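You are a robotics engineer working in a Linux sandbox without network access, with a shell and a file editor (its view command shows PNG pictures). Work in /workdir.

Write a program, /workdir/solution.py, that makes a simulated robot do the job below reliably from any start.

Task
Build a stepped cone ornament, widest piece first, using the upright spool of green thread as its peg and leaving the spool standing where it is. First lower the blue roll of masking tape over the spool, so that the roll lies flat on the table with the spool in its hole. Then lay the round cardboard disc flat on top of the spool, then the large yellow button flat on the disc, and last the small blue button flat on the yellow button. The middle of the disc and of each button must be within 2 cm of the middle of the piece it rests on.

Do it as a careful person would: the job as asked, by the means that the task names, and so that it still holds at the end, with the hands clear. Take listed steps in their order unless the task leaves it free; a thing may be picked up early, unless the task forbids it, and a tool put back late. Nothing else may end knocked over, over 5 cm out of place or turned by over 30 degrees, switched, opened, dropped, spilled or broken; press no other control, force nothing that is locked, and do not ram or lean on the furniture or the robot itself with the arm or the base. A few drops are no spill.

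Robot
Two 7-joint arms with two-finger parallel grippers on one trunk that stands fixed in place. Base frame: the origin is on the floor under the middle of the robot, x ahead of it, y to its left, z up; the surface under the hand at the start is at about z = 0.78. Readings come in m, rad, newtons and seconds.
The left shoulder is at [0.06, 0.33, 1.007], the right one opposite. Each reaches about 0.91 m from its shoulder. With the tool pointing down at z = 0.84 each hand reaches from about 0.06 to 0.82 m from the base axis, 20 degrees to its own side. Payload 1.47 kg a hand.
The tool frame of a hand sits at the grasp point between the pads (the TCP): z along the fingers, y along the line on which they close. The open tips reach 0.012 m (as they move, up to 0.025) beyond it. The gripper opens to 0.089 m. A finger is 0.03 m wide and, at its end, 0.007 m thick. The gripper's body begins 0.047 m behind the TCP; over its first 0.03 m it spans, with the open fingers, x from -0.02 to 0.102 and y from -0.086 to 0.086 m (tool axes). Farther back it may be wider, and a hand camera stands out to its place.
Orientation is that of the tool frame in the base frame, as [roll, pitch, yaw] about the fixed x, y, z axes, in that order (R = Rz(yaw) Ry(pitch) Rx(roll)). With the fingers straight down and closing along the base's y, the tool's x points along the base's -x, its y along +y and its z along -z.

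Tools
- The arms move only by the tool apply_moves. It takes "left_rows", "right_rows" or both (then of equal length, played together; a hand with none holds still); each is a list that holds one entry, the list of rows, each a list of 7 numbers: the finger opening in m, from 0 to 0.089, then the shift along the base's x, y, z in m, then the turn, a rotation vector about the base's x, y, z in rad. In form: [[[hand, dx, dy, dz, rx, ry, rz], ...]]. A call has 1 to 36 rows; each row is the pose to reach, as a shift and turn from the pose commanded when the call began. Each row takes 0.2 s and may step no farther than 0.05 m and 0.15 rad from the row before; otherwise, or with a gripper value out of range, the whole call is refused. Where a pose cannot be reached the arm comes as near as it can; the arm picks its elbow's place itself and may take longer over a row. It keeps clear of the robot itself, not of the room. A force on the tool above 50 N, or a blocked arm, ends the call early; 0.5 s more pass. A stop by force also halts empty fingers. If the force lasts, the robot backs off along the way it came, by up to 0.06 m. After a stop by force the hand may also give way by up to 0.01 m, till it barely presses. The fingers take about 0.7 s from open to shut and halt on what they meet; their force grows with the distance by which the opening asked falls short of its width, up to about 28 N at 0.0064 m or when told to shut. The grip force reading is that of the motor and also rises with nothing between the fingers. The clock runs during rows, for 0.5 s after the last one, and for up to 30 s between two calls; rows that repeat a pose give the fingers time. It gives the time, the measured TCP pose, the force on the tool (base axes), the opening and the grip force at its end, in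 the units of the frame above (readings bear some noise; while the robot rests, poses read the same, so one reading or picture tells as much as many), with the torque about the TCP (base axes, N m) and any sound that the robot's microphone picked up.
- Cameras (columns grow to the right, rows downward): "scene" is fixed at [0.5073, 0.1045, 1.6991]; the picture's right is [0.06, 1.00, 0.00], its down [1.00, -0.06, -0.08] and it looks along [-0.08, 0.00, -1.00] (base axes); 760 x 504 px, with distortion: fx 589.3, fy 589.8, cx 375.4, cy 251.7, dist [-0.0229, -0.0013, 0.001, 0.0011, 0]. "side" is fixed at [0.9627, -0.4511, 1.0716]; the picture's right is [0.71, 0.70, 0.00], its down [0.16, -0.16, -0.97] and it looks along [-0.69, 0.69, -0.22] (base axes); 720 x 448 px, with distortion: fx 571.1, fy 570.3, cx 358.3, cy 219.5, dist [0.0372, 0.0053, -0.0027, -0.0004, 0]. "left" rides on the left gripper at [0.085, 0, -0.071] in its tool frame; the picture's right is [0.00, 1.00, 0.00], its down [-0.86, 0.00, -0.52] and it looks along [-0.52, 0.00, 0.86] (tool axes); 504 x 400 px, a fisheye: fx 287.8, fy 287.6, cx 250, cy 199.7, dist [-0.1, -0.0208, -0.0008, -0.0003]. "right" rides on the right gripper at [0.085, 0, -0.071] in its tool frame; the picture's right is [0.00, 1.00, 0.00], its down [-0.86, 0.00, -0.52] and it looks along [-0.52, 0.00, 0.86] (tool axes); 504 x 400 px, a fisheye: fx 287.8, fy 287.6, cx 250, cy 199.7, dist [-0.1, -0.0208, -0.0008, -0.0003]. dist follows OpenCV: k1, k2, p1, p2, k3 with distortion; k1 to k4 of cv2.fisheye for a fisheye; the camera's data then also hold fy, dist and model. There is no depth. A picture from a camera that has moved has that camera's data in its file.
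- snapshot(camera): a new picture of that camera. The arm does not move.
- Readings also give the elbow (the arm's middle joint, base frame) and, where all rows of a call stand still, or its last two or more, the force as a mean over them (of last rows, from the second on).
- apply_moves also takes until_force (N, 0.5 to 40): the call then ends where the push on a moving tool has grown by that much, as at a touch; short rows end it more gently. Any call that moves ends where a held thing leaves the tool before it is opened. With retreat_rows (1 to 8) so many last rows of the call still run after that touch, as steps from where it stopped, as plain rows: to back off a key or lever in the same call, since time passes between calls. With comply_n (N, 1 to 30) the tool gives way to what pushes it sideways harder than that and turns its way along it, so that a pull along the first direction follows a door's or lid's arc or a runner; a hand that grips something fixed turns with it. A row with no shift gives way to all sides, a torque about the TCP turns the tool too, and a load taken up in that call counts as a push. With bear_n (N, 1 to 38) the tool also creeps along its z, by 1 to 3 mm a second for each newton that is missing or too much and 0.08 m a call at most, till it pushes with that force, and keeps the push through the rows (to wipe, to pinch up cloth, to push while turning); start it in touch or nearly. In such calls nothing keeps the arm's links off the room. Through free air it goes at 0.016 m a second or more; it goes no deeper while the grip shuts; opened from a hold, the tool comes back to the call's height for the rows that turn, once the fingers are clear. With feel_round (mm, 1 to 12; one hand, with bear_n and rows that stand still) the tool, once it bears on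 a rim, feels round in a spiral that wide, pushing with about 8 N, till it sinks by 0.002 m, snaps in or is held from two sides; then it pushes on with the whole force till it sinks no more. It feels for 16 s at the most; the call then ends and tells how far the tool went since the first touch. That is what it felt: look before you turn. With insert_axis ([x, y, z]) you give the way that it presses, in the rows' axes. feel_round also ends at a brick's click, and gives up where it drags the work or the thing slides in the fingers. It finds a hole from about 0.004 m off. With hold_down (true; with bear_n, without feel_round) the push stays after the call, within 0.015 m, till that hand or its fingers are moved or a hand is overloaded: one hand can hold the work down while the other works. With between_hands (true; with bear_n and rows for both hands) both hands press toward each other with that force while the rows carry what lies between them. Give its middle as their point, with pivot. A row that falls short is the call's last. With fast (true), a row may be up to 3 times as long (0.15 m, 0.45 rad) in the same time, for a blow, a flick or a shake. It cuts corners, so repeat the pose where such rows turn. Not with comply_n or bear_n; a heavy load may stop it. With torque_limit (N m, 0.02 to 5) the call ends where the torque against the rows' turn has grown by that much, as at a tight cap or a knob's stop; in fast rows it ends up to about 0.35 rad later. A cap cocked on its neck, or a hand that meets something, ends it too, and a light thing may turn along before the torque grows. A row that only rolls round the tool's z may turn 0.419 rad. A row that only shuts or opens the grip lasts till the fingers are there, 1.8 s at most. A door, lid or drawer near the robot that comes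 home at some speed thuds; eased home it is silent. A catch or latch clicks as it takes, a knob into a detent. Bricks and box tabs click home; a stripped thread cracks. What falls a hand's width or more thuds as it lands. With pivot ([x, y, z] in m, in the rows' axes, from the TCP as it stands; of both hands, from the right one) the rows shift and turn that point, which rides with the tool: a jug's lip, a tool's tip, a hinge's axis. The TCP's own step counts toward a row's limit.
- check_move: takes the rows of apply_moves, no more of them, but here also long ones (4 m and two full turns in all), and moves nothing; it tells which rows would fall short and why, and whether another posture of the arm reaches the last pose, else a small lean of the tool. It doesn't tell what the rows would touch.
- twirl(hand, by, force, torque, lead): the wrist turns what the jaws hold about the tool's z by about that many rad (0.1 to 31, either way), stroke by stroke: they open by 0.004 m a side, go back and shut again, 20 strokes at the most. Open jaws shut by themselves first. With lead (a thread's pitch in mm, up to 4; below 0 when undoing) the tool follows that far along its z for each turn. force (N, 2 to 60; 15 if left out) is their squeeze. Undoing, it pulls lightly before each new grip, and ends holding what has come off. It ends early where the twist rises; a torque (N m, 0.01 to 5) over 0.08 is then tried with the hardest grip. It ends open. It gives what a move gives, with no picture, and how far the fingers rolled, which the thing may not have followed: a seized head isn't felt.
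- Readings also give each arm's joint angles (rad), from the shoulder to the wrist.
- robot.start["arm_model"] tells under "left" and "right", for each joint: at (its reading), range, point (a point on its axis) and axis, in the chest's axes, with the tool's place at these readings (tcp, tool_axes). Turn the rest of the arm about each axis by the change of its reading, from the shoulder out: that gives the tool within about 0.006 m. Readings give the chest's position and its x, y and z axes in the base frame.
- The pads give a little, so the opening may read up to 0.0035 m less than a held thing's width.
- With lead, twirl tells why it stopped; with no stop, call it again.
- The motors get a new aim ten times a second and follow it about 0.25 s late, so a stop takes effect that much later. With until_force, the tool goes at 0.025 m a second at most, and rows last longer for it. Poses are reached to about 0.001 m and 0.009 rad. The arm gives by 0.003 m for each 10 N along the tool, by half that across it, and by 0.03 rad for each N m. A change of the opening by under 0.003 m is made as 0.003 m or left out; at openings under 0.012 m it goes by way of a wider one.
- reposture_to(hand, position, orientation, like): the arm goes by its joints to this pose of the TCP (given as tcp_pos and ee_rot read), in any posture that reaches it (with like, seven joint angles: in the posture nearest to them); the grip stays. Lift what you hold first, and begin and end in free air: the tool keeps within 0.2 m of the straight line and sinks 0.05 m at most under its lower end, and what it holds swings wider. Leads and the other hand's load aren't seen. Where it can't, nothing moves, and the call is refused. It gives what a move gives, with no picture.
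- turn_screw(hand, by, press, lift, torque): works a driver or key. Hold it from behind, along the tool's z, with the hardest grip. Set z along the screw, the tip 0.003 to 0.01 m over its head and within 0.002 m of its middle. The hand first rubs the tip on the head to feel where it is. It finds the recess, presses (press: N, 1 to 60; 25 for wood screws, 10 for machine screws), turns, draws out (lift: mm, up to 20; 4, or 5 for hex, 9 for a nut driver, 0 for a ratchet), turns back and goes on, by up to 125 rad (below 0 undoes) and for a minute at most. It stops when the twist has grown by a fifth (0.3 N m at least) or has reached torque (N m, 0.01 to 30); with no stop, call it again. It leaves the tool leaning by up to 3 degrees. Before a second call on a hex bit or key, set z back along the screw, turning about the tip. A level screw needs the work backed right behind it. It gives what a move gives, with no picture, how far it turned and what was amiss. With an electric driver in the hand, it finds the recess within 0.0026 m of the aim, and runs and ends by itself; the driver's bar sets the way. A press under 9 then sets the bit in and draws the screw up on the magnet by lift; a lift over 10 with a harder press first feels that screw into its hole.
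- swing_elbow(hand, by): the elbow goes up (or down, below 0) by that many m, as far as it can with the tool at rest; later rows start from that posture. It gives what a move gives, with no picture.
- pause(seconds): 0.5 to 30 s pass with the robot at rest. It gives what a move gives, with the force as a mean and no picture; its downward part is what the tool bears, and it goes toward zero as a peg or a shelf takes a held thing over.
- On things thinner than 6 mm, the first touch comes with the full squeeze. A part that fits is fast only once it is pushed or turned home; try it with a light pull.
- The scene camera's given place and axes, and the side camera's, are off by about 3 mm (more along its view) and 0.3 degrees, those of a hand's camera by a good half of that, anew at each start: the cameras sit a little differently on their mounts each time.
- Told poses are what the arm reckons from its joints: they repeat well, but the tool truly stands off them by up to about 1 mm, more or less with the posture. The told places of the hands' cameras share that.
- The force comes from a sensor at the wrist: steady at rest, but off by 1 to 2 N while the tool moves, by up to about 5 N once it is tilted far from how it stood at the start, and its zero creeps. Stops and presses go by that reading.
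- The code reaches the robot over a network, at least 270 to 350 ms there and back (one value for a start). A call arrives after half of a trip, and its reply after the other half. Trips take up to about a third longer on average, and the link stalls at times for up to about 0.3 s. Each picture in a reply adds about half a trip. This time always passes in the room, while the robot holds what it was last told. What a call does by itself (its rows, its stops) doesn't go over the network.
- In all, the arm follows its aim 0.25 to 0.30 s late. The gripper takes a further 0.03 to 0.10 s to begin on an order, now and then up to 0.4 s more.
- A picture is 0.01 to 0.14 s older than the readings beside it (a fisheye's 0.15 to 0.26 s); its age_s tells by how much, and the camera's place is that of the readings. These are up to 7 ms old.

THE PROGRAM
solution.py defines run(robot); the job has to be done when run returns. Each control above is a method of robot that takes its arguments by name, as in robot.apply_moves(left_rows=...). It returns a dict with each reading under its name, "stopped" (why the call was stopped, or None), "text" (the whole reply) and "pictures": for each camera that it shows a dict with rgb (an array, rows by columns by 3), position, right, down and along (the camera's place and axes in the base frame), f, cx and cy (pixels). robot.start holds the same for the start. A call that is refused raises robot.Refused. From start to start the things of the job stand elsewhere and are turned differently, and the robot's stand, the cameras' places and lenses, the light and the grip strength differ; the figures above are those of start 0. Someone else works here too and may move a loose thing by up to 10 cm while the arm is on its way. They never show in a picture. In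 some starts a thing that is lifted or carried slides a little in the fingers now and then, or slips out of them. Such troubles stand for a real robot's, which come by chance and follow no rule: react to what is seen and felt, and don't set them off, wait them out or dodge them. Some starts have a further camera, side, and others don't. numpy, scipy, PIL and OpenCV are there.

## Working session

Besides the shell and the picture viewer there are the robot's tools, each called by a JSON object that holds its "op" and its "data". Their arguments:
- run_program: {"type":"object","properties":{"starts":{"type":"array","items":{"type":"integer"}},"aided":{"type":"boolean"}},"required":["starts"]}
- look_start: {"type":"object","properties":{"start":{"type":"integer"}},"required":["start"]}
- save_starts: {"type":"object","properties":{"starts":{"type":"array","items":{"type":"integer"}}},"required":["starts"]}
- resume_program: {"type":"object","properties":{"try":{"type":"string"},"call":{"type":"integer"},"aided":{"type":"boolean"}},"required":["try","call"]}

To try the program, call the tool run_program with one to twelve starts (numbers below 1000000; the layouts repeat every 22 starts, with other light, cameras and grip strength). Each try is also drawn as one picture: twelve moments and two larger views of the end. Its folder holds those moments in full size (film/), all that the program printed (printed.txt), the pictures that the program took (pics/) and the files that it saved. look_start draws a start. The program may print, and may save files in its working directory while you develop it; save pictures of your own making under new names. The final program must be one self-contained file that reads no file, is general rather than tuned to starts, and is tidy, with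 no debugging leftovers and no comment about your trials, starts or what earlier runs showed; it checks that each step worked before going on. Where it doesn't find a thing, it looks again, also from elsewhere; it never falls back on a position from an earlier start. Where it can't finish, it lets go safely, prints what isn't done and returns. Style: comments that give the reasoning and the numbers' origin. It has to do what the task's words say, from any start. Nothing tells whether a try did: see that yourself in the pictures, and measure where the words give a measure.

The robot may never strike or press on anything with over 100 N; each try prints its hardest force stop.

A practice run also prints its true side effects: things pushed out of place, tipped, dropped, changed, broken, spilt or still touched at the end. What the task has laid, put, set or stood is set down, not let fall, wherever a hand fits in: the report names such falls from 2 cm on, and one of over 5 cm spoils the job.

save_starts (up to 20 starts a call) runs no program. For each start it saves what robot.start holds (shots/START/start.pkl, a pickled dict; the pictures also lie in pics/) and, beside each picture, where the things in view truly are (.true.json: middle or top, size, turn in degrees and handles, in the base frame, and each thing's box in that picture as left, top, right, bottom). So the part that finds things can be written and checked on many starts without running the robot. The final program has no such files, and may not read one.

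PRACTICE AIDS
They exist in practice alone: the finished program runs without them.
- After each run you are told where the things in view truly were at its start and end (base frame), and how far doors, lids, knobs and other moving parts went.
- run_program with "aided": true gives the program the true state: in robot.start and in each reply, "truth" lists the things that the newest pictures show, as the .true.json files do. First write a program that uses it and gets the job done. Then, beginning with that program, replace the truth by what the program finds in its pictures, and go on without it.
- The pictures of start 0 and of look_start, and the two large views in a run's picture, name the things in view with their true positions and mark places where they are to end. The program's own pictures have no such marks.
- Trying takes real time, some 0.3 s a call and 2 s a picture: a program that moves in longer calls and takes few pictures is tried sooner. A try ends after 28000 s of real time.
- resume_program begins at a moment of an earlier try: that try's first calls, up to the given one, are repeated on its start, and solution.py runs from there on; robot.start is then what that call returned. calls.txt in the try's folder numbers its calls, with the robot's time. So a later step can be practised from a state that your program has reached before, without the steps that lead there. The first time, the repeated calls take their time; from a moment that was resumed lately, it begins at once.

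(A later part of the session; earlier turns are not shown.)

```bash
cd /workdir && ls dev && wc -l dev/main.py && sed -n 1,330p dev/main.py
```

```text
aided.py
an.py
brief.sh
chroma.py
colours.py
common.py
drop.py
edge.py
ev.py
evalrun.py
evalstart.py
evs.sh
final_v1.py
inhand.py
main.py
main_riders.py
mk.sh
mkdrop.sh
mkedge.sh
refcheck.py
rp.py
scatter.py
seq.sh
sheet.py
shim.py
tr.sh
vision.py
worst.py
1001 dev/main.py
"""Builds the stepped cone: the roll round the spool, then the disc and the two buttons on top.

The program keeps a record of where each piece was last seen and always does the next thing that
this record calls for. A piece counts as placed only once it has been seen in its place, so one
that slips, or that someone moves, is simply looked for and fetched again.

Lengths are in m and angles in rad, in the base frame unless said otherwise.
"""
from collections import namedtuple
from contextlib import suppress
from itertools import islice

import cv2
import numpy as np
from scipy.spatial.transform import Rotation

UP = np.array([0.0, 0.0, 1.0])
TABLE_Z = 0.78  # as the task gives it; the fingertips feel for the exact height before each pinch

# The pieces' measured sizes. bore is the radius where the colour of the top face begins (the roll's
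# card core, the spool's hole); wall is the upright part of the rim (a button's rim is rounded).
Piece = namedtuple("Piece", "name colour radius bore height wall")
SPOOL = Piece("spool", "white", 0.014, 0.003, 0.043, 0.043)
ROLL = Piece("roll of tape", "blue", 0.056, 0.0415, 0.025, 0.025)
DISC = Piece("cardboard disc", "tan", 0.030, 0.0, 0.004, 0.004)
YELLOW = Piece("yellow button", "yellow", 0.0104, 0.0, 0.004, 0.0015)
BLUE = Piece("blue button", "blue", 0.0104, 0.0, 0.004, 0.0015)
PIECES = (SPOOL, ROLL, DISC, YELLOW, BLUE)
BASE = {ROLL: SPOOL, DISC: SPOOL, YELLOW: DISC, BLUE: YELLOW}  # in the task's order
ROLL_HOLE = 0.038

CARRY_Z = TABLE_Z + 0.065  # a carried piece's underside: 14 mm over the yellow button on the stack
LOOK_Z = TABLE_Z + 0.13    # the TCP when looking or travelling: the camera then covers about 0.3 m
# What the two arms can reach, roughly: middle and half sides.
AREA_MIDDLE, AREA_HALF = np.array([0.52, 0.0, TABLE_Z]), (0.36, 0.54)


class GiveUp(Exception):
    """The job can't be finished."""


class Slipped(Exception):
    """The held piece has left the fingers."""


class Blocked(Exception):
    """An arm was stopped, or fell short, where it should have moved freely."""


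def apart(a, b):
    """Distance as seen from above."""
    return np.linalg.norm((a - b)[..., :2], axis=-1)


def heading(yaw):
    return np.array([np.cos(yaw), np.sin(yaw), 0.0])


def at_height(point, z):
    return np.array([point[0], point[1], z])


# ------------------------------------------------------------------------------------------ seeing

# quality is the share of the outline that shows, times the share of the face that has the right
# colour; 0 marks a mere guess. CLEAR is more than a chance pattern gives. PARTLY, about half, suits a
# piece that is half hidden or far off. FAINT allows for glare, and serves only to tell a piece from
# the bare place where it has just been seen.
Sighting = namedtuple("Sighting", "quality centre normal")
CLEAR, PARTLY, FAINT = 0.7, 0.45, 0.25
NOTHING = Sighting(0.0, AREA_MIDDLE, UP)


def best_of(found):
    return max(found, key=lambda seen: seen.quality, default=NOTHING)


def is_level(seen):
    return seen.normal[2] > np.cos(0.12)  # a few times the noise of a measured tilt


def is_on_edge(seen):
    return seen.normal[2] < np.cos(0.9)  # between a piece that leans on the roll and one that stands in it


def droop(piece, seen):
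    """How far a tilt puts the piece's low edge under its middle."""
    return piece.radius * np.linalg.norm(seen.normal[:2])


def grid(middle, half, z, cell):
    """A level raster of points. Sampled in a picture, it gives a plan view at that height."""
    xs, ys = (m + cell * np.arange(-round(h / cell), round(h / cell) + 1)
              for m, h in zip(middle, np.broadcast_to(half, 2)))
    return np.stack(np.meshgrid(xs, ys, [z], indexing="ij"), -1)[:, :, 0]


class View:
    """A picture with its camera. Colours are given relative to the table's, which cancels the cast
    of the light and of the camera."""

    def __init__(self, picture, table_colour=None):
        self.lens = picture
        self.eye = np.array(picture["position"], float)
        self.axes = np.array([picture[key] for key in ("right", "down", "along")], float)
        # The blur quiets the grain, and the small lift keeps colour ratios finite in black parts.
        self.image = cv2.GaussianBlur(picture["rgb"].astype(np.float32), (0, 0), 0.8) + 4
        if table_colour is None:
            # Most of what lies just ahead of the robot is bare table; the dark fingers are left out.
            samples = self.sample(grid((0.6, 0.0), (0.2, 0.3), TABLE_Z, 0.006)).reshape(-1, 3)
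            samples = samples[samples[:, 1] > 80]
            table_colour = np.median(samples if len(samples) > 200 else self.image.reshape(-1, 3), 0)
        self.table_colour = table_colour
        # Cutting all channels where the first one saturates keeps overexposed white from turning blue.
        self.image = np.minimum(self.image / table_colour, 255 / table_colour.max())

    def pixel_size(self, point):
        return np.linalg.norm(point - self.eye) / self.lens["f"]

    def sample(self, points):
        """The colours at a 2-D array of points in the room (OpenCV's lens models); NaN if out of view."""
        x, y, z = np.moveaxis((points - self.eye) @ self.axes.T, -1, 0)
        k, off_axis = self.lens["dist"], np.hypot(x, y) + 1e-9
        angle = np.arctan2(off_axis, z)
        if self.lens["model"] == "fisheye":
            scale = angle * np.polyval([*k[::-1], 1], angle ** 2) / off_axis
            a, b = x * scale, y * scale
        else:
            x, y = x / z, y / z
            r2 = x * x + y * y
            scale = 1 + r2 * (k[0] + r2 * (k[1] + r2 * k[4]))
            a = x * scale + 2 * k[2] * x * y + k[3] * (r2 + 2 * x * x)
            b = y * scale + 2 * k[3] * x * y + k[2] * (r2 + 2 * y * y)
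        # Beyond 1.15 rad the fisheye's picture is black and the lens models fold back on themselves.
        column = np.where(angle < 1.15, self.lens["cx"] + self.lens["f"] * a, -9)
        row = self.lens["cy"] + self.lens["fy"] * b
        return cv2.remap(self.image, column.astype(np.float32), row.astype(np.float32),
                         cv2.INTER_LINEAR, borderValue=(np.nan,) * 3)


def has_colour(samples, colour):
    """Tests u = log(red/green) and v = log(blue/green), which shade hardly changes.

    Measured (u, v): blue (-0.37, 0.58), yellow (0.1, -1.1), card (0.17, -0.25), thread (-0.55, -0.5),
    the table's veins up to (0.06, -0.21). The limits lie near the table's side, as glare bleaches.
    """
    red, green, blue = np.moveaxis(np.log(samples), -1, 0)
    u, v = red - green, blue - green
    if colour == "blue":
        return (v - u > 0.28) & (v > 0.14) & (u < 0.03)
    if colour == "yellow":
        return (v < np.where(green > 0.1, -0.25, -0.42)) & (u > 0.25 * v) & (u < -0.3 * v)
    if colour == "tan":
        return (u + 0.25 * v > 0.055) & (u < 0.5) & (v < -0.08) & (v > -0.7)
    if colour == "green":
        return (u < -0.18) & (v < -0.1)
    # White or grey, and not darker than deep shade: the spool's top and the bare table.
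    return (u > -0.14) & (u + 0.25 * v < 0.07) & (abs(v) < 0.3) & (green > -1.2)


def spokes(normal):
    """60 directions round a rim that lies square to normal."""
    first = np.cross(normal, np.eye(3)[abs(normal[:2]).argmin()])
    first /= np.linalg.norm(first)
    angle = np.linspace(0, 2 * np.pi, 60, endpoint=False)[:, None]
    return np.cos(angle) * first + np.sin(angle) * np.cross(normal, first)


def leverage(view, points, outward, normal):
    """For edge points in a plane: how far each seems to move outward in it, per m that it truly moves."""
    ray = points - view.eye
    return outward - np.outer(np.sum(outward * ray, 1) / (ray @ normal), normal)


def edge_gaps(view, piece, centre, normal, size, span):
    """Looks for the strongest edge within span pixels of the expected outline, spoke by spoke.

    Returns the gaps in pixels, how they depend on (size, x, y, z, three turns), and which are real.
    """
    normal = np.copysign(1, normal @ (view.eye - centre)) * normal  # of the face that the camera sees
    outward = spokes(normal)
    top = centre + normal * piece.wall / 2
    radius = np.full(len(outward), piece.radius)
    # Where the wall faces the camera the outline is the lower rim. The spool's white top stands out
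    # against its own thread, so its upper rim is used all round.
    lower = (outward @ (view.eye - top) > piece.radius) & (piece is not SPOOL)
    if piece is ROLL:  # where the tape meets the core there is a second circle
        radius = np.r_[radius, np.full(len(outward), piece.bore)]
        lower = np.r_[lower, np.zeros(len(outward), bool)]
        outward = np.vstack([outward, outward])
    rim = top + size * radius[:, None] * outward - np.outer(lower, normal * piece.wall)
    across = np.cross(rim - view.eye, np.cross(normal, outward))  # square to the outline as it is seen
    across /= np.linalg.norm(across, axis=1, keepdims=True)
    pixel = view.pixel_size(top)
    steps = np.arange(-span - 1, span + 1.1, 0.5)
    line = view.sample(rim[:, None] + pixel * steps[:, None] * across[:, None])
    # Colour differences weigh more than brightness, so that a rim beats its own shadow.
    line = line @ np.array([[4, -4, 0], [0, -2.5, 2.5], [0, 0.7, 0]]).T / line.mean((1, 2), keepdims=True)
    change = np.nan_to_num(np.linalg.norm(line[:, 4:] - line[:, :-4], axis=2))
    # An edge is a peak of the change that stands above the grain.
    peak = change[:, 1:-1] * (change[:, 1:-1] >= np.maximum(np.maximum(change[:, :-2], change[:, 2:]), 0.15))
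    slope = np.column_stack([radius * np.sum(across * outward, 1), across, np.cross(rim - centre, across)]) / pixel
    return steps[3 + peak.argmax(1)], slope, peak.any(1)


def fit(views, piece, centre, normal=UP, free=False, spans=(6, 4, 3)):
    """Pulls the piece's outline onto the edges in the pictures and rates the result.

    Height and tilt stay as given unless free, which takes two views. The size may vary: a size that
    comes out wrong tells that the piece is nearer or farther than assumed.
    """
    count, size = 7 if free else 3, 1.0
    stiffness = np.array([1e3, 1e4, 1e4, 1e4, 10, 10, 10])[:count]  # 1 / (3 %, 1 cm, 0.3 rad) squared
    for span in spans:
        gap, slope, real = map(np.concatenate, zip(*(edge_gaps(view, piece, centre, normal, size, span)
                                                     for view in views)))
        step, a = np.zeros(7), slope[:, :count]
        for tolerance in (span, span / 2, 1.5, 1.5, 1.5):  # edges of other things lose their weight
            weight = real / (1 + ((gap - slope @ step) / tolerance) ** 2) ** 2
            wanted = a.T @ (gap * weight)
            wanted[0] += stiffness[0] * (1 - size)
            step[:count] = np.linalg.solve(a.T @ (a * weight[:, None]) + np.diag(stiffness), wanted)
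        size, centre = size + step[0], centre + step[1:4]
        normal = Rotation.from_rotvec(step[4:]).apply(normal)
    pixels = piece.radius / views[-1].pixel_size(centre)
    outline = np.mean(real & (abs(gap - slope @ step) < 0.8 + 0.01 * pixels))
    # Allowed for: 2 % in the piece's size, 3 mm in its distance and 0.3 px in the edges.
    allowed = 0.02 + 0.003 / np.linalg.norm(centre - views[-1].eye)
    misfit = max(0, (abs(size - 1) - allowed) * pixels - 0.3)
    # Of seven rings on the top face the best two count: glare or a smaller piece may hide the others.
    radii = np.linspace(piece.bore, piece.radius, 12)[4:11, None, None]
    face = centre + normal * piece.height / 2 + radii * spokes(normal)
    fill = np.mean([np.sort(has_colour(view.sample(face), piece.colour).mean(1))[-2:] for view in views])
    return Sighting(outline * fill / (1 + misfit ** 2), centre, np.copysign(1, normal[2]) * normal)


def ring_mean(plan, inner, outer, cell):
    """The mean of a plan view over a ring around each of its points."""
    n = int(np.ceil(outer / cell))
    radius = cell * np.hypot(*np.mgrid[-n:n + 1, -n:n + 1])
    ring = ((radius >= inner) & (radius <= outer)).astype(np.float32)
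    return cv2.filter2D(plan.astype(np.float32), -1, ring / ring.sum(), borderType=cv2.BORDER_REPLICATE)


def candidates(views, piece, foot, middle, half):
    """Likely centres within half of middle, the best first, for a piece whose underside is at foot."""
    cell = 0.001 if piece is SPOOL else 0.002
    points = grid(middle, np.add(half, piece.radius), foot + piece.height, cell)
    if piece is SPOOL:  # a dark hole in an even white face
        white = np.nan_to_num(views[0].sample(points).min(2))
        face = ring_mean(white, 0.0065, 0.0105, cell)
        rough = np.sqrt(abs(ring_mean(white ** 2, 0.0065, 0.0105, cell) - face ** 2))
        score = (face - ring_mean(white, 0, 0.0015, cell) - 3 * rough) / (face + 0.1)
    else:  # the right colour on the top face, and little of it just beside
        mask = np.mean([has_colour(view.sample(points), piece.colour) for view in views], 0)
        score = ring_mean(mask, piece.bore, piece.radius, cell)
        score -= 0.5 * ring_mean(mask, piece.radius + 0.002, piece.radius + 0.008, cell)
        if piece is ROLL:
            score -= ring_mean(mask, piece.bore - 0.008, piece.bore - 0.001, cell)
    for _ in range(60):
        i, j = np.unravel_index(score.argmax(), score.shape)
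        if score[i, j] < 0.12:  # a low bar, since fit does the real sifting
            return
        yield points[i, j] - UP * piece.height / 2
        cv2.circle(score, (int(j), int(i)), 6, -1.0, -1)


def spool_sighting(view, centre):
    """Rates a supposed spool. Its white rim may fade into the table, so the thread counts for more."""
    seen = fit([view], SPOOL, centre, spans=(3,))  # a wider search would stray to the spool's foot
    ray = view.eye - centre
    toward = heading(np.arctan2(ray[1], ray[0]))
    # Halfway up, the side is hidden by neither the top nor the roll: green across, but not beside.
    across = np.array([[-0.006, -0.003, 0.003, 0.006], [-0.023, -0.02, 0.02, 0.023]])[..., None]
    green = has_colour(view.sample(centre + 0.011 * toward + across * np.cross(UP, toward)), "green").mean(1)
    # The quarter of the rim that has thread behind it always shows.
    quality = green[0] * (1 - green[1]) * np.interp(seen.quality, [0, 0.25, 1], [0, 0.8, 1])
    if ray @ toward < 0.36 * ray[2]:  # within 20 degrees of its axis the top may hide the thread
        quality = max(quality, seen.quality)
    return seen._replace(quality=quality)


def level_sightings(view, piece, foot, middle, half):
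    """Where the piece may be lying level with its underside at foot."""
    centres = candidates([view], piece, foot, middle, half)
    if piece is SPOOL:  # any dark speck on white is a candidate, so all of them are tried
        return [spool_sighting(view, centre) for centre in centres]
    return [fit([view], piece, centre) for centre in islice(centres, 6)]


def leaning_sighting(views, piece, middle, spool):
    """The piece at any height and tilt, from several views: for one that has come down askew."""
    # The fits start level, at 35 degrees (from the spool down to the roll) and at 70 (down in the hole).
    tilts = [UP, *(0.82 * UP + 0.57 * spokes(UP)[::10]), *(0.34 * UP + 0.94 * spokes(UP)[::5])]
    found = []
    for foot in TABLE_Z + np.arange(0, 0.05, 0.01):
        for centre in islice(candidates(views, piece, foot, middle, 0.08), 2):
            found += [fit(views, piece, centre, tilt, free=True, spans=(10, 6, 4, 3)) for tilt in tilts]
    # Edge-on, any stripe of the colour would fit, so that counts only where the roll's wall can stand
    # a piece up. Its hidden lower part leaves the height open, but it can only be on the table.
    seen = best_of(seen for seen in found if not is_on_edge(seen) or apart(seen.centre, spool) < ROLL_HOLE)
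    if is_on_edge(seen):
        return seen._replace(centre=at_height(seen.centre, TABLE_Z + droop(piece, seen)))
    return seen


# ------------------------------------------------------------------------------------------ moving

# yaw is where the hand's camera side faces, unwrapped; lean tips the fingers from the vertical that
# way, which extends the reach and keeps both fingertips at one height.
Pose = namedtuple("Pose", "pos yaw lean")
WIDE = 0.089
PAD = 0.015  # half a finger's width


def tool_axes(yaw, lean):
    return Rotation.from_euler("xyz", [np.pi, -lean, yaw])


def raised(pose, by):
    return pose._replace(pos=pose.pos + by * UP)


def tip_reach(opening):
    """How far the tips stand beyond the TCP: an arc through the task's 12 mm (open) and 25 mm."""
    return np.sqrt(0.055 ** 2 - ((opening - 0.017) / 2) ** 2) - 0.0297


def tip_drop(opening, lean):
    """How far the tips' lowest corner is under the TCP."""
```

```bash
cd /workdir && sed -n 330,700p dev/main.py
```

```text
    """How far the tips' lowest corner is under the TCP."""
    return tip_reach(opening) * np.cos(lean) + PAD * np.sin(lean)


class Arm:
    """Turns absolute poses into rows, which count from the pose last commanded."""

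    def __init__(self, robot, side):
        self.robot, self.side, self.reply = robot, side, robot.start
        self.sign = 1 if side == "left" else -1
        self.shoulder = np.array([0.06, 0.33 * self.sign, 1.007])
        self.opening = WIDE
        self.held_width = None
        self.mount_errors = []
        self.sync()

    def read(self, what):
        return self.reply[f"{self.side}_{what}"]

    def sync(self):
        """Takes the measured pose as the commanded one, as the robot does when it is stopped."""
        pos = np.array(self.read("tcp_pos"))
        _, pitch, yaw = self.read("ee_rot")
        # Of yaws a full turn apart take the one that the last joint shows, so as to turn off its stops.
        rough = self.azimuth(pos) + self.sign * self.read("joint angles")[6]
        self.pose = Pose(pos, yaw + 2 * np.pi * np.round((rough - yaw) / (2 * np.pi)), -pitch)
        self.axes = Rotation.from_euler("xyz", self.read("ee_rot"))

    def azimuth(self, point):
        return np.arctan2(point[1] - self.shoulder[1], point[0] - self.shoulder[0])

    def reaches(self, pose):
        """By the arm model the wrist is 0.247 behind the TCP and 0.076 off its axis, and gets 0.645
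        from the shoulder. 11 mm of that are kept for corrections."""
        along = heading(pose.yaw) * np.sin(pose.lean) - UP * np.cos(pose.lean)
        wrist = pose.pos - 0.247 * along - self.shoulder
        axial = wrist @ along
        return np.hypot(axial, np.linalg.norm(wrist - axial * along) - 0.076) < 0.634

    def drawn_in(self, pose):
        while not self.reaches(pose):
            pose = pose._replace(pos=pose.pos - 0.005 * heading(self.azimuth(pose.pos)))
        return pose

    def move(self, *poses, opening=None, step=0.04, until_force=None):
        """Goes straight from pose to pose. Returns True if until_force ended it at a touch.

        step is the length of a row, which takes 0.2 s; the robot allows 0.05 m and 0.15 rad.
        """
        if opening is not None:
            self.opening = opening
        path, last = [], self.pose
        for pose in poses:
            turn = np.hypot(pose.yaw - last.yaw, pose.lean - last.lean)
            n = int(np.ceil(max(1, np.linalg.norm(pose.pos - last.pos) / step, turn / 0.135)))
            path += [Pose(*(a + (b - a) * k / n for a, b in zip(last, pose))) for k in range(1, n + 1)]
            last = pose
        # 22 rows of at most 0.135 rad stay under half a turn, where a rotation vector is unique.
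        for first in range(0, len(path), 22):
            if self.play(path[first:first + 22], until_force):
                return True
        return False

    def play(self, path, until_force):
        rows = [np.r_[self.opening, pose.pos - self.pose.pos,
                      (tool_axes(pose.yaw, pose.lean) * self.axes.inv()).as_rotvec()].tolist()
                for pose in path]
        guard = {"until_force": until_force} if until_force else {}
        self.reply = self.robot.apply_moves(**{f"{self.side}_rows": [rows]}, **guard)
        self.pose, self.axes = path[-1], tool_axes(path[-1].yaw, path[-1].lean)
        stop = self.reply["stopped"] or ""
        touched = "as was asked" in stop
        if touched:  # guarded moves go straight down, so only the height has changed
            self.pose = self.pose._replace(pos=at_height(self.pose.pos, self.read("tcp_pos")[2]))
        elif stop or "out of reach" in self.reply["text"]:
            self.sync()
        # The force reading dips when a piece only slides; the fingers close in when it is gone.
        if self.held_width and ("held thing" in stop or self.read("grip_width") < self.held_width - 0.004):
            self.held_width = None
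            raise Slipped
        if not touched and np.linalg.norm(self.pose.pos - path[-1].pos) > 0.003:
            raise Blocked
        return touched

    def travel(self, pose, opening=WIDE):
        """Takes the empty hand up, across and down, well above the things on the table."""
        up, over = (self.drawn_in(raised(p, max(0, LOOK_Z - p.pos[2]))) for p in (self.pose, pose))
        self.move(up, over, pose, opening=opening)

    def park(self):
        """To the side: clear of the other arm and out of the fixed cameras' way."""
        rest = Pose(np.array([0.30, 0.48 * self.sign, 1.05]), 0.0, 0.0)
        if np.linalg.norm(self.pose.pos - rest.pos) > 0.01:
            self.travel(rest)

    def release(self):
        """Opens by 4 mm a side (the spool is close behind a finger in the roll) and lifts straight off."""
        if self.opening < self.read("grip_width") + 0.003:
            self.held_width = None
            self.move(raised(self.pose, 0.0015))  # a tip that still pressed on the stack would drag it along
            self.move(self.pose, opening=min(WIDE, self.read("grip_width") + 0.008))
        if self.pose.pos[2] < LOOK_Z - 0.02:
            slow = [raised(self.pose, by) for by in (0.004, 0.008, 0.014)]
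            self.move(*slow, self.drawn_in(raised(self.pose, max(0.02, LOOK_Z - 0.03 - self.pose.pos[2]))),
                      step=0.015)

    def let_go_safely(self):
        """Lowers whatever is held until it rests, then releases it."""
        if self.held_width:
            with suppress(Slipped, Blocked):
                self.move(raised(self.pose, TABLE_Z - self.pose.pos[2]), step=0.002, until_force=3)
        self.release()

    def calibrate(self, view):
        """Corrects the view's eye by where the camera really sits on the hand, up to 6 mm off.

        The open fingers are the target: two straight edges of each one's outline, as measured in
        the plane of the tips (tool x, y and the way out of the finger) for the nominal camera.
        """
        if self.read("grip_width") > WIDE - 0.001:
            edges = [(x, 0.046, 0.0, -1.0) for x in (-0.008, -0.002, 0.004)]
            edges += [(x, 0.0637 - 0.75 * x, 0.6, 0.8) for x in (0.003, 0.0055, 0.008)]
            edges = np.vstack([edges, np.multiply(edges, (1, -1, 1, -1))])
            axes = Rotation.from_euler("xyz", self.read("ee_rot"))
            points = self.read("tcp_pos") + axes.apply(np.insert(edges[:, :2], 2, tip_reach(WIDE), 1))
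            outward = axes.apply(np.insert(edges[:, 2:], 2, 0, 1))
            steps = np.linspace(-0.005, 0.005, 101)
            line = view.sample(points[:, None] + steps[:, None] * outward[:, None]).sum(2)
            rise = line[:, 10:] - line[:, :-10]
            gap = steps[5 + rise.argmax(1)]
            pull = leverage(view, points, outward, axes.apply(UP))
            error = np.linalg.lstsq(pull, -gap, rcond=None)[0]
            if abs(gap + pull @ error).max() < 0.0006:  # else the background has confused an edge
                self.mount_errors.append(axes.inv().apply(error))
        if self.mount_errors:
            view.eye = view.eye + self.axes.apply(np.median(self.mount_errors, 0))


# ---------------------------------------------------------------------------------------- gripping

# The fingers' openings before the grip, on the piece, and as ordered. The roll is too wide for the
# hand and is taken by its wall. The others are pinched across: they are stiff enough for that, and
# an order 8 mm under the width gives the full squeeze and shows plainly when the piece is gone.
Jaws = namedtuple("Jaws", "before width order")
JAWS = {ROLL: Jaws(0.034, 0.020, 0.0), DISC: Jaws(0.070, 0.060, 0.052),
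        YELLOW: Jaws(0.032, 0.022, 0.014), BLUE: Jaws(0.032, 0.022, 0.014)}
# ahead, left, up: where the TCP is from the middle of the piece's underside, along the hand's yaw.
Grip = namedtuple("Grip", "arm lean ahead left up")
Plan = namedtuple("Plan", "cost grip shift pick place")


def grips(arm, piece):
    """The ways to hold the piece, each with its cost and the piece's shift along the pads."""
    width = JAWS[piece].width
    for lean in np.radians(np.arange(0, 22, 3)):
        if piece is ROLL:
            # The tips go to 6 mm over the table, leaving 19 mm of wall between the pads. The flat pads
            # bear at radius 35 and 56 mm; 1 mm more keeps the inner finger farther from the spool.
            for left in (0.0465, -0.0465):
                yield 3 * lean, 0.0, Grip(arm, lean, -PAD * np.sin(lean), left, 0.006 + tip_drop(width, lean))
            continue
        # A 4 mm rim is only caught with the tips brushing the surface, and a leaning pad gets that low
        # only near its rear corner. Other shifts let the pads keep off a neighbour.
        usual = min(0.010, 0.06 * lean)
        for shift in (usual, usual - 0.003, usual + 0.002) if lean else (0.0, 0.006, -0.006, 0.011, -0.011):
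            ahead = shift * np.cos(lean) - (tip_reach(width) - 0.002) * np.sin(lean)
            yield (3 * lean + 20 * abs(shift - usual), shift,
                   Grip(arm, lean, ahead, 0.0, tip_drop(width, lean) - 0.0002))


def grip_pose(grip, spot, yaw):
    """The hand's pose when the middle of the held piece's underside is at spot."""
    offset = grip.ahead * heading(yaw) + grip.left * heading(yaw + np.pi / 2) + grip.up * UP
    return Pose(spot + offset, yaw, grip.lean)


def footprint(piece, pose):
    """Points of the patches that the two fingers sweep; a finger with its backing is 14 mm thick."""
    jaws = JAWS[piece]
    across = np.linspace(jaws.width / 2, jaws.before / 2 + 0.014, 3)
    along = np.linspace(-PAD, PAD, 3) + tip_reach(jaws.width) * np.sin(pose.lean)
    points = (along[:, None, None] * heading(pose.yaw)
              + np.r_[across, -across][:, None] * heading(pose.yaw + np.pi / 2))
    return pose.pos + points.reshape(-1, 3)


# ----------------------------------------------------------------------------------------- the job

class Job:
    def __init__(self, robot):
        self.robot = robot
        self.arms = [Arm(robot, "left"), Arm(robot, "right")]
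        self.table_colours = {}
        for camera, picture in robot.start["pictures"].items():
            view = View(picture)
            self.table_colours[camera] = view.table_colour
            for arm in self.arms:
                if arm.side == camera:
                    arm.calibrate(view)
        self.at = {}  # the record: a Sighting for each piece
        self.misses = {piece: [] for piece in BASE}  # plans that failed since the piece was last held
        self.room = None
        self.near_edge = np.inf  # the least x at which a piece has been seen lying on the table
        self.moves_left = 30  # four do the job; taking it all apart and rebuilding takes about ten

    # What the record says

    def is_sure(self, piece):
        return piece in self.at and self.at[piece].quality > 0

    def record(self, piece, seen):
        self.at[piece] = seen
        self.near_edge = min(self.near_edge, seen.centre[0] - piece.radius)

    def doubt(self, piece):
        self.at[piece] = self.at[piece]._replace(quality=0.0)

    def foot(self, piece):
        return self.at[piece].centre[2] - piece.height / 2

    def top(self, piece):
        return self.at[piece].centre[2] + piece.height / 2

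    def seat(self, piece):
        """Where the middle of the piece's underside belongs."""
        return at_height(self.at[BASE[piece]].centre, TABLE_Z if piece is ROLL else self.top(BASE[piece]))

    def is_placed(self, piece):
        if not (self.is_sure(piece) and self.is_sure(BASE[piece]) and is_level(self.at[piece])):
            return False
        if piece is ROLL:
            allowed = ROLL_HOLE - SPOOL.radius + 0.003  # the spool is anywhere in the hole
        elif piece is BLUE or any(BASE[other] is piece for other in self.lying_over(piece)):
            allowed = 0.015  # the task's 20 mm, less the error in measuring
        else:
            allowed = SPOOL.radius / 2  # the next piece will press on it, and only the spool bears that
        seat = self.seat(piece)
        return abs(self.foot(piece) - seat[2]) < 0.003 and apart(self.at[piece].centre, seat) < allowed

    def not_done(self):
        """The pieces from the first one on that is not in its place."""
        pieces = list(BASE)
        while pieces and self.is_placed(pieces[0]):
            pieces.pop(0)
        return pieces

    def lying_over(self, piece):
        """The pieces that are above this one and overlap it, the highest first."""
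        centre = self.at[piece].centre
        over = [other for other in self.at
                if other not in (piece, SPOOL) and self.foot(other) > centre[2]
                and apart(self.at[other].centre, centre) < other.radius + piece.radius - 0.002]
        return sorted(over, key=self.top, reverse=True)

    def is_riding(self, piece):
        """True for a button up on the disc, which a pinch there would tip off the spool."""
        return piece in (YELLOW, BLUE) and DISC in self.at and self.foot(piece) > TABLE_Z + SPOOL.height

    def gaps(self, piece, points, z):
        """The room between the points and each other piece that stands higher than z."""
        gaps = {}
        for other, seen in self.at.items():
            if other is not piece and self.top(other) > z + 0.002:
                distance = apart(points, seen.centre)
                gap = distance - other.radius
                gaps[other] = np.maximum(gap, ROLL_HOLE - distance) if other is ROLL else gap
        return gaps

    def is_screened(self, piece, centre, eye):
        """True if a taller piece stands between a camera and this piece."""
        ray = centre + np.linspace(0, 0.5, 21)[:, None] * (eye - centre)
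        return any(gap < 0.003 for point in ray for gap in self.gaps(piece, point, point[2]).values())

    def room_at(self, points):
        """The distance to the nearest thing that is no part of the job."""
        corner, cell, room = self.room
        index = np.clip(np.round((points - corner)[..., :2] / cell).astype(int), 0, np.subtract(room.shape, 1))
        return room[index[..., 0], index[..., 1]]

    # Looking

    def picture(self, camera):
        return View(self.robot.snapshot(camera=camera)["pictures"][camera], self.table_colours[camera])

    def hand_picture(self, arm):
        view = self.picture(arm.side)
        arm.calibrate(view)
        return view

    def use(self, arm):
        for other in self.arms:
            if other is not arm:
                other.park()

    def arm_for(self, point):
        """The arm that best reaches both the point and the spool, else the one nearer the point."""
        spool = self.at[SPOOL].centre if SPOOL in self.at else point
        arm = min(self.arms, key=lambda a: max(apart(a.shoulder, point), apart(a.shoulder, spool)))
        if apart(arm.shoulder, point) < 0.78:  # its reach with the greatest lean
            return arm
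        return min(self.arms, key=lambda a: apart(a.shoulder, point))

    def look_over(self, point, turn=0.0, z=LOOK_Z):
        arm = self.arm_for(point)
        self.use(arm)
        pose = Pose(at_height(point, z), arm.azimuth(point) + turn, 0.0)
        while not (arm.reaches(pose) or turn or pose.lean > 0.25):
            pose = pose._replace(lean=pose.lean + 0.05)
        with suppress(Blocked):  # a picture from a little short of there does as well
            arm.travel(arm.drawn_in(pose))
        return self.hand_picture(arm)

    def sight(self, view, piece, middle, half):
        """The best level sighting: on the table, or on one of the pieces that come before it."""
        found = level_sightings(view, piece, TABLE_Z, middle, half)
        for base in PIECES[:PIECES.index(piece)]:
            if piece is not ROLL and base in self.at:
                centre = self.at[base].centre
                hole = ROLL_HOLE - 0.4 * piece.radius if base is ROLL else 0.0  # farther in, it would tip
                found += [seen for seen in level_sightings(view, piece, self.top(base), centre, base.radius)
                          if hole <= apart(seen.centre, centre) < base.radius]
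        best = best_of(found)
        # Of sightings on one line of sight the highest is right: what it rests on would hide the others.
        ray = (best.centre - view.eye) / np.linalg.norm(best.centre - view.eye)
        alike = [seen for seen in found if seen.quality > 0.6 * best.quality
                 and np.linalg.norm(np.cross(seen.centre - best.centre, ray)) < 0.004]
        highest = max(alike, key=lambda seen: (round(seen.centre[2], 4), seen.quality), default=best)
        return highest._replace(quality=best.quality)

    def recheck(self, view, piece, least=FAINT):
        """Measures the piece anew where the record has it. False if it is not there."""
        known = self.at[piece]
        # Starting from the record also finds a tilted piece, and the blue button in front of the roll.
        found = [] if piece is SPOOL else [fit([view], piece, known.centre, known.normal)]
        if is_level(known):
            found += level_sightings(view, piece, self.foot(piece), known.centre, 0.008)
        seen = best_of(seen for seen in found if apart(seen.centre, known.centre) < 0.008)
        if seen.quality > PARTLY and self.is_sure(piece):
            self.at[piece] = seen
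        return seen.quality > least

    def note(self, view, middle):
        """Updates the record from a close view, far enough round middle to cover a shift of 10 cm."""
        unseen = []
        for piece in PIECES:
            seen = self.sight(view, piece, middle, 0.13)
            below = piece in self.at and apart(self.at[piece].centre, middle) < 0.06
            if seen.quality > CLEAR:
                # A slanting view is the less exact, so it counts only if it brings news.
                if below or not self.is_sure(piece) or apart(seen.centre, self.at[piece].centre) > 0.008:
                    self.record(piece, seen)
            elif below and piece is not SPOOL:  # a fallen piece may hide it; it is checked before use
                unseen.append(piece)
        for piece in unseen:
            hidden = any(other.radius >= piece.radius for other in self.lying_over(piece))
            if not hidden and not self.recheck(view, piece, PARTLY):
                self.doubt(piece)

    def survey(self):
        """First guesses for the pieces, and a map of the free table, from the fixed overhead camera."""
        self.use(None)
        view = self.picture("scene")
        cell = 0.004
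        points = grid(AREA_MIDDLE, np.add(AREA_HALF, 0.06), TABLE_Z, cell)
        taken = ~has_colour(view.sample(points), "white")
        for piece in PIECES:
            seen = best_of(level_sightings(view, piece, TABLE_Z, AREA_MIDDLE, AREA_HALF))
            if seen.quality > CLEAR:
                self.record(piece, seen._replace(quality=0.0))
                # The record follows the pieces, so they are left off the map; tall ones look wider.
                taken &= apart(points, seen.centre) > piece.radius + 0.006 + piece.height / 2
```

```bash
cd /workdir && sed -n 700,1100p dev/main.py
```

```text
                taken &= apart(points, seen.centre) > piece.radius + 0.006 + piece.height / 2
        taken = cv2.morphologyEx(taken.astype(np.uint8), cv2.MORPH_OPEN, np.ones((2, 2)))  # drop specks
        self.room = points[0, 0], cell, cell * cv2.distanceTransform(1 - taken, cv2.DIST_L2, 5)

    def wide_views(self):
        """Ever more pictures of the whole area: the fixed cameras, then the hands from high up."""
        self.use(None)
        for camera in ("scene", "side"):
            if camera in self.table_colours:
                yield self.picture(camera)
        for x, y in ((0.6, 0.2), (0.35, 0.2), (0.6, -0.2), (0.35, -0.2)):
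            yield self.look_over(np.array([x, y, TABLE_Z]), z=TABLE_Z + 0.25)

    def guesses(self, piece):
        if piece in self.at:
            yield self.at[piece].centre
        for view in self.wide_views():
            seen = self.sight(view, piece, AREA_MIDDLE, AREA_HALF)
            if seen.quality > PARTLY:
                yield seen.centre

    def examine(self, piece, guess):
        """Looks closely, from up to three sides, until the piece is seen clearly."""
        if piece in self.at:
            self.doubt(piece)
        # After two misses the piece may not be lying as level as a single view suggests.
        thorough = len(self.misses.get(piece, ())) >= 2
        views = []
        for turn in (0.0, 1.0, -1.0):
            views.append(self.look_over(guess, turn))
            self.note(views[-1], guess)
            if self.is_sure(piece) and not thorough:
                return True
        if piece is not SPOOL:
            seen = leaning_sighting(views, piece, guess, self.at[SPOOL].centre)
            if seen.quality > (self.at[piece].quality if self.is_sure(piece) else PARTLY):
                self.at[piece] = seen
        return self.is_sure(piece)

    def find(self, piece):
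        """Finds the piece anew with a hand's camera: where it was last, or failing that, anywhere."""
        tried = []
        for guess in self.guesses(piece):
            if all(apart(guess, other) > 0.03 for other in tried):
                if self.examine(piece, guess):
                    return True
                tried.append(guess)
        self.at.pop(piece, None)
        return False

    # Planning

    def best_pose(self, piece, grip, spot, yaws=None, avoid=()):
        """(cost, pose) for holding the piece at spot with the fingers as clear as can be, or None."""
        azimuth, options = grip.arm.azimuth(spot), []
        for yaw in azimuth + np.radians(np.arange(-90, 91, 15)) if yaws is None else yaws:
            pose = grip_pose(grip, spot, yaw)
            if grip.arm.reaches(raised(pose, CARRY_Z - spot[2])):
                points = footprint(piece, pose)
                # 12 mm from the pieces is ample. The map is up to 12 mm off, so it gets 25 mm.
                cost = sum(100 * max(0, 0.012 - gap.min()) for gap in self.gaps(piece, points, spot[2]).values())
                cost += 30 * max(0, 0.025 - self.room_at(points).min()) + 0.15 * abs(yaw - azimuth)
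                options.append((cost + 0.15 * sum(abs(yaw - other) < 0.4 for other in avoid), pose))
        return min(options, key=lambda option: option[0], default=None)

    def plan(self, piece, goal):
        """The best arm and grip that serve both where the piece is and at goal; None if there is none.

        The costs only rank the choices: room for the fingers counts most, then an upright hand, then
        a straight wrist and a way that has not just failed.
        """
        seen, misses, plans = self.at[piece], self.misses[piece], []
        for arm in self.arms:
            source, yaws = at_height(seen.centre, self.foot(piece)), None
            if not is_level(seen):  # close along its one level diameter, a little under the middle
                # A disc that stands in the roll has its middle just above the roll's top.
                source[2] = max(TABLE_Z + is_on_edge(seen) * (piece.radius - 0.005), source[2] - 0.003)
                turn = np.arctan2(seen.normal[1], seen.normal[0]) - arm.azimuth(source)
                yaws = [arm.azimuth(source) + (turn + np.pi / 2) % np.pi - np.pi / 2]
            for cost, shift, grip in grips(arm, piece):
                pick = self.best_pose(piece, grip, source, yaws, [miss.pick.yaw for miss in misses])
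                place = pick and self.best_pose(piece, grip, goal)
                if place:
                    cost += pick[0] + place[0] + 0.1 * sum(miss.shift == shift for miss in misses)
                    cost += 0.1 * (arm is not self.arm_for(source))
                    # The roll had best trail the hand, for it is to reach the spool hand first.
                    cost += 0.1 * (grip.left * (source - goal) @ heading(place[1].yaw + np.pi / 2) > 0)
                    plans.append(Plan(cost, grip, shift, pick[1], place[1]))
        return min(plans, key=lambda plan: plan.cost, default=None)

    def hindrance(self, piece, plan):
        """A piece that has to go before this one can be taken: one on top, or under the fingers.

        Buttons on the stack come down on the disc, and are taken off it once it lies on the table.
        """
        if self.is_riding(piece):
            return DISC
        over = [other for other in self.lying_over(piece) if not self.is_riding(other)]
        if over:
            return over[0]
        gaps = self.gaps(piece, footprint(piece, plan.pick), plan.pick.pos[2] - plan.grip.up)
        near = sorted((other for other in gaps if other is not SPOOL and gaps[other].min() < 0.012),
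                      key=lambda other: gaps[other].min())
        return near[0] if near and min(gap.min() for gap in gaps.values()) < 0 else None

    def free_spot(self, piece, arm):
        """A bare place near the piece, off the stack, that this arm and the spool's arm both reach."""
        points = grid(AREA_MIDDLE, (0.22, 0.4), TABLE_Z, 0.01).reshape(-1, 3)
        spool = self.at[SPOOL].centre
        # The floor can look like the table, so the table is trusted only as far as pieces have lain on it.
        room = np.min([self.room_at(points), points[:, 0] - self.near_edge, apart(points, spool) - ROLL.radius,
                       *self.gaps(piece, points, TABLE_Z).values()], 0)
        cost = apart(points, self.at[piece].centre) + 20 * np.maximum(0, piece.radius + 0.045 - room)
        for reacher in (arm, self.arm_for(spool)):  # an upright hand gets 0.70 from its shoulder
            cost += 50 * np.maximum(0, apart(points, reacher.shoulder) - 0.68)
        return points[cost.argmin()]

    # Handling

    def pick(self, piece, plan):
        """Grips the piece. False if it is no longer there or the fingers did not get it."""
        arm, pose, jaws, known = plan.grip.arm, plan.pick, JAWS[piece], self.at[piece]
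        self.use(arm)
        arm.travel(raised(pose, CARRY_Z + plan.grip.up - pose.pos[2]), opening=jaws.before)
        hover = raised(pose, piece.height + 0.012 + droop(piece, known))
        if hover.pos[2] < arm.pose.pos[2] and arm.move(hover, step=0.005, until_force=4):
            return False
        view = self.hand_picture(arm)
        if not (self.recheck(view, piece) or self.is_screened(piece, known.centre, view.eye)):
            return False
        pose = pose._replace(pos=pose.pos + at_height(self.at[piece].centre - known.centre, 0))
        arm.move(pose._replace(pos=at_height(pose.pos, arm.pose.pos[2])))
        if piece is ROLL:
            if arm.move(pose, step=0.004, until_force=4):
                return False
        else:
            # Feel for the surface. The tips advance as they close, so they meet it under the grip pose.
            # Above the roll a touch would tip the disc, so there the known height has to do.
            touch = raised(pose, tip_drop(jaws.before, pose.lean) - tip_drop(jaws.width, pose.lean))
            depth = 0.003 if self.foot(piece) < TABLE_Z + ROLL.height + 0.005 else -0.0005
            arm.move(raised(touch, 0.006), step=0.005, until_force=4)
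            touched = arm.move(raised(touch, -depth), step=0.001, until_force=2)
            higher = arm.pose.pos[2] - touch.pos[2] if touched else 0.0005
            if higher > 0.003:  # the tips stand on a piece
                return False
            arm.move(raised(pose, higher))
        arm.move(arm.pose, opening=jaws.order)
        if abs(arm.read("grip_width") - jaws.width) > 0.004:  # more than the pads' give of 3.5 mm
            return False
        arm.held_width = arm.read("grip_width")
        return True

    def lower(self, piece, grip, pose, hang):
        """Lowers the piece from just above pose. True if it came to rest on something about there."""
        arm = grip.arm
        near = raised(pose, 0.008 + hang)
        if arm.pose.pos[2] > near.pos[2] + 0.001:
            arm.move(near, step=0.005, until_force=3)
        # 2 N is just above the sensor's error in motion; more presses a sagging or tilted piece level.
        force = 5 if piece is ROLL or hang > 0.003 else 2
        touched = arm.move(raised(pose, -0.004), step=0.001, until_force=force)
        return touched and arm.pose.pos[2] < pose.pos[2] + 0.012 + hang

    def lay_on_stack(self, piece, plan):
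        """Stops beside the stack to check the base, then sets the piece on it. False if that fails."""
        grip, base, goal = plan.grip, BASE[piece], self.seat(piece)
        arm, yaw = grip.arm, plan.place.yaw
        # The roll comes hand first, since it may sag on its far side; the others from where they are.
        side = -np.sign(grip.left) or np.copysign(1, (arm.pose.pos - goal) @ heading(yaw + np.pi / 2))
        distance = ROLL.radius + min(piece.radius, DISC.radius) + 0.01
        # From 120 degrees off the yaw, neither the fingers nor the piece hide the base. Glare depends
        # on the angle, so a second one is tried before the base is taken to have been moved.
        for angle in np.radians([120, 90]):
            beside = at_height(goal + distance * heading(yaw + side * angle), CARRY_Z)
            self.carry(grip, arm.drawn_in(grip_pose(grip, beside, yaw)))
            if self.recheck(self.hand_picture(arm), base):
                pose = grip_pose(grip, self.seat(piece), yaw)
                arm.move(raised(pose, CARRY_Z - TABLE_Z if piece is ROLL else 0.008), step=0.025)
                if self.lower(piece, grip, pose, 0.0):
                    return True
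                break
        self.doubt(base)
        return False

    def carry(self, grip, pose):
        """Lifts the piece straight up, gently at first, to the height of pose and takes it there."""
        arm = grip.arm
        rise = pose.pos[2] - arm.pose.pos[2]
        up = arm.drawn_in(raised(arm.pose, rise))
        arm.move(*[raised(arm.pose, by) for by in (0.004, 0.012) if by < rise], up, up, pose, step=0.03)

    def lay_on_table(self, piece, grip, spot, hang):
        if hang > 0.97 * piece.radius:  # within 11 degrees of upright a button would stay on its edge
            grip = grip._replace(lean=grip.lean + 0.4)
        option = self.best_pose(piece, grip, spot)
        if option is None:
            return False
        self.carry(grip, grip.arm.drawn_in(raised(option[1], CARRY_Z - TABLE_Z + hang)))
        return self.lower(piece, grip, option[1], hang)

    def transfer(self, piece, plan, spot=None):
        """Takes the piece to its place in the stack, or to spot on the table. True if it was set down.

        If the stack turns out not to be as recorded, the piece goes to a free spot instead.
        """
        self.moves_left -= 1
        if self.moves_left < 0:
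            raise GiveUp(f"the {piece.name} would not stay in the hand or in its place")
        grip, arm, done = plan.grip, plan.grip.arm, False
        hang = droop(piece, self.at[piece])
        self.misses[piece].append(plan)
        try:
            if self.pick(piece, plan):
                self.misses[piece].clear()
                done = self.lay_on_stack(piece, plan) if spot is None else self.lay_on_table(piece, grip, spot, hang)
                done = done or self.lay_on_table(piece, grip, self.free_spot(piece, arm), hang)
        except Slipped:
            print(f"The {piece.name} slipped out of the fingers.")
        except Blocked:
            print(f"The {arm.side} arm was held up.")
        if self.misses[piece]:
            self.doubt(piece)
        else:  # wherever it has got to, it is to be looked for under the hand
            under = arm.pose.pos - grip_pose(grip, np.zeros(3), arm.pose.yaw).pos
            self.at[piece] = Sighting(0.0, at_height(under, (under[2] if done else TABLE_Z) + piece.height / 2), UP)
        if done:
            arm.release()
        else:
            arm.let_go_safely()
        return done

    def put_aside(self, piece, waiting=()):
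        """Lays a piece that has just been found level on a free spot, after whatever hinders that."""
        done = False
        while not done:
            spot = self.free_spot(piece, self.arm_for(self.at[piece].centre))
            plan = self.plan(piece, spot)
            if plan is None:
                raise GiveUp(f"the {piece.name} is out of reach")
            other = self.hindrance(piece, plan)
            if other is None or other in waiting:
                done = self.transfer(piece, plan, spot)
            elif self.find(other):
                self.put_aside(other, (*waiting, piece))
            if not self.find(piece):
                return

    def advance(self, piece):
        """Does the next thing toward getting a piece that has just been found into its place."""
        seat = self.seat(piece)
        in_the_way = [other for other in PIECES[PIECES.index(piece) + 1:]
                      if other in self.at and self.top(other) > seat[2] + 0.001
                      and apart(self.at[other].centre, seat) < piece.radius + other.radius + 0.01]
        in_the_way += self.lying_over(piece)
        plan = self.plan(piece, seat) if is_level(self.at[piece]) else None
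        if in_the_way:
            if self.find(in_the_way[0]):
                self.put_aside(in_the_way[0])
        elif plan is None or self.hindrance(piece, plan):
            self.put_aside(piece)  # from there it lies level and free, for the spool's arm
        else:
            self.transfer(piece, plan)

    def build(self):
        self.survey()
        opened_for = None
        for _ in range(100):  # moves_left ends it sooner, unless looks alone go round in a circle
            if not self.is_sure(SPOOL) and not self.find(SPOOL):
                raise GiveUp("the spool can't be found standing upright")
            if not self.not_done():
                return
            piece = self.not_done()[0]
            found = self.find(piece)
            if self.not_done()[:1] != [piece]:
                continue  # the look has shown that it is in place, or that an earlier piece is not
            if found:
                if piece is opened_for:
                    opened_for = None
                self.advance(piece)
            elif piece in (YELLOW, BLUE) and piece is not opened_for and self.find(ROLL):
                opened_for = piece  # the one place that no camera sees is in the roll, under the disc
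                self.put_aside(ROLL)
                self.examine(piece, self.at[SPOOL].centre)
            else:
                raise GiveUp(f"the {piece.name} can't be found")
        raise GiveUp("the stack doesn't stay as it is built")


def run(robot):
    job = Job(robot)
    try:
        job.build()
        print("The ornament is built.")
    except (GiveUp, Blocked, robot.Refused) as trouble:
        print(f"Stopped, as {str(trouble) or 'an arm is held up'}.",
              "Not in place:", ", ".join(piece.name for piece in job.not_done()))
    for arm in job.arms:
        try:
            arm.let_go_safely()
            arm.park()
        except (Blocked, robot.Refused):
            print(f"The {arm.side} arm could not be parked.")
```

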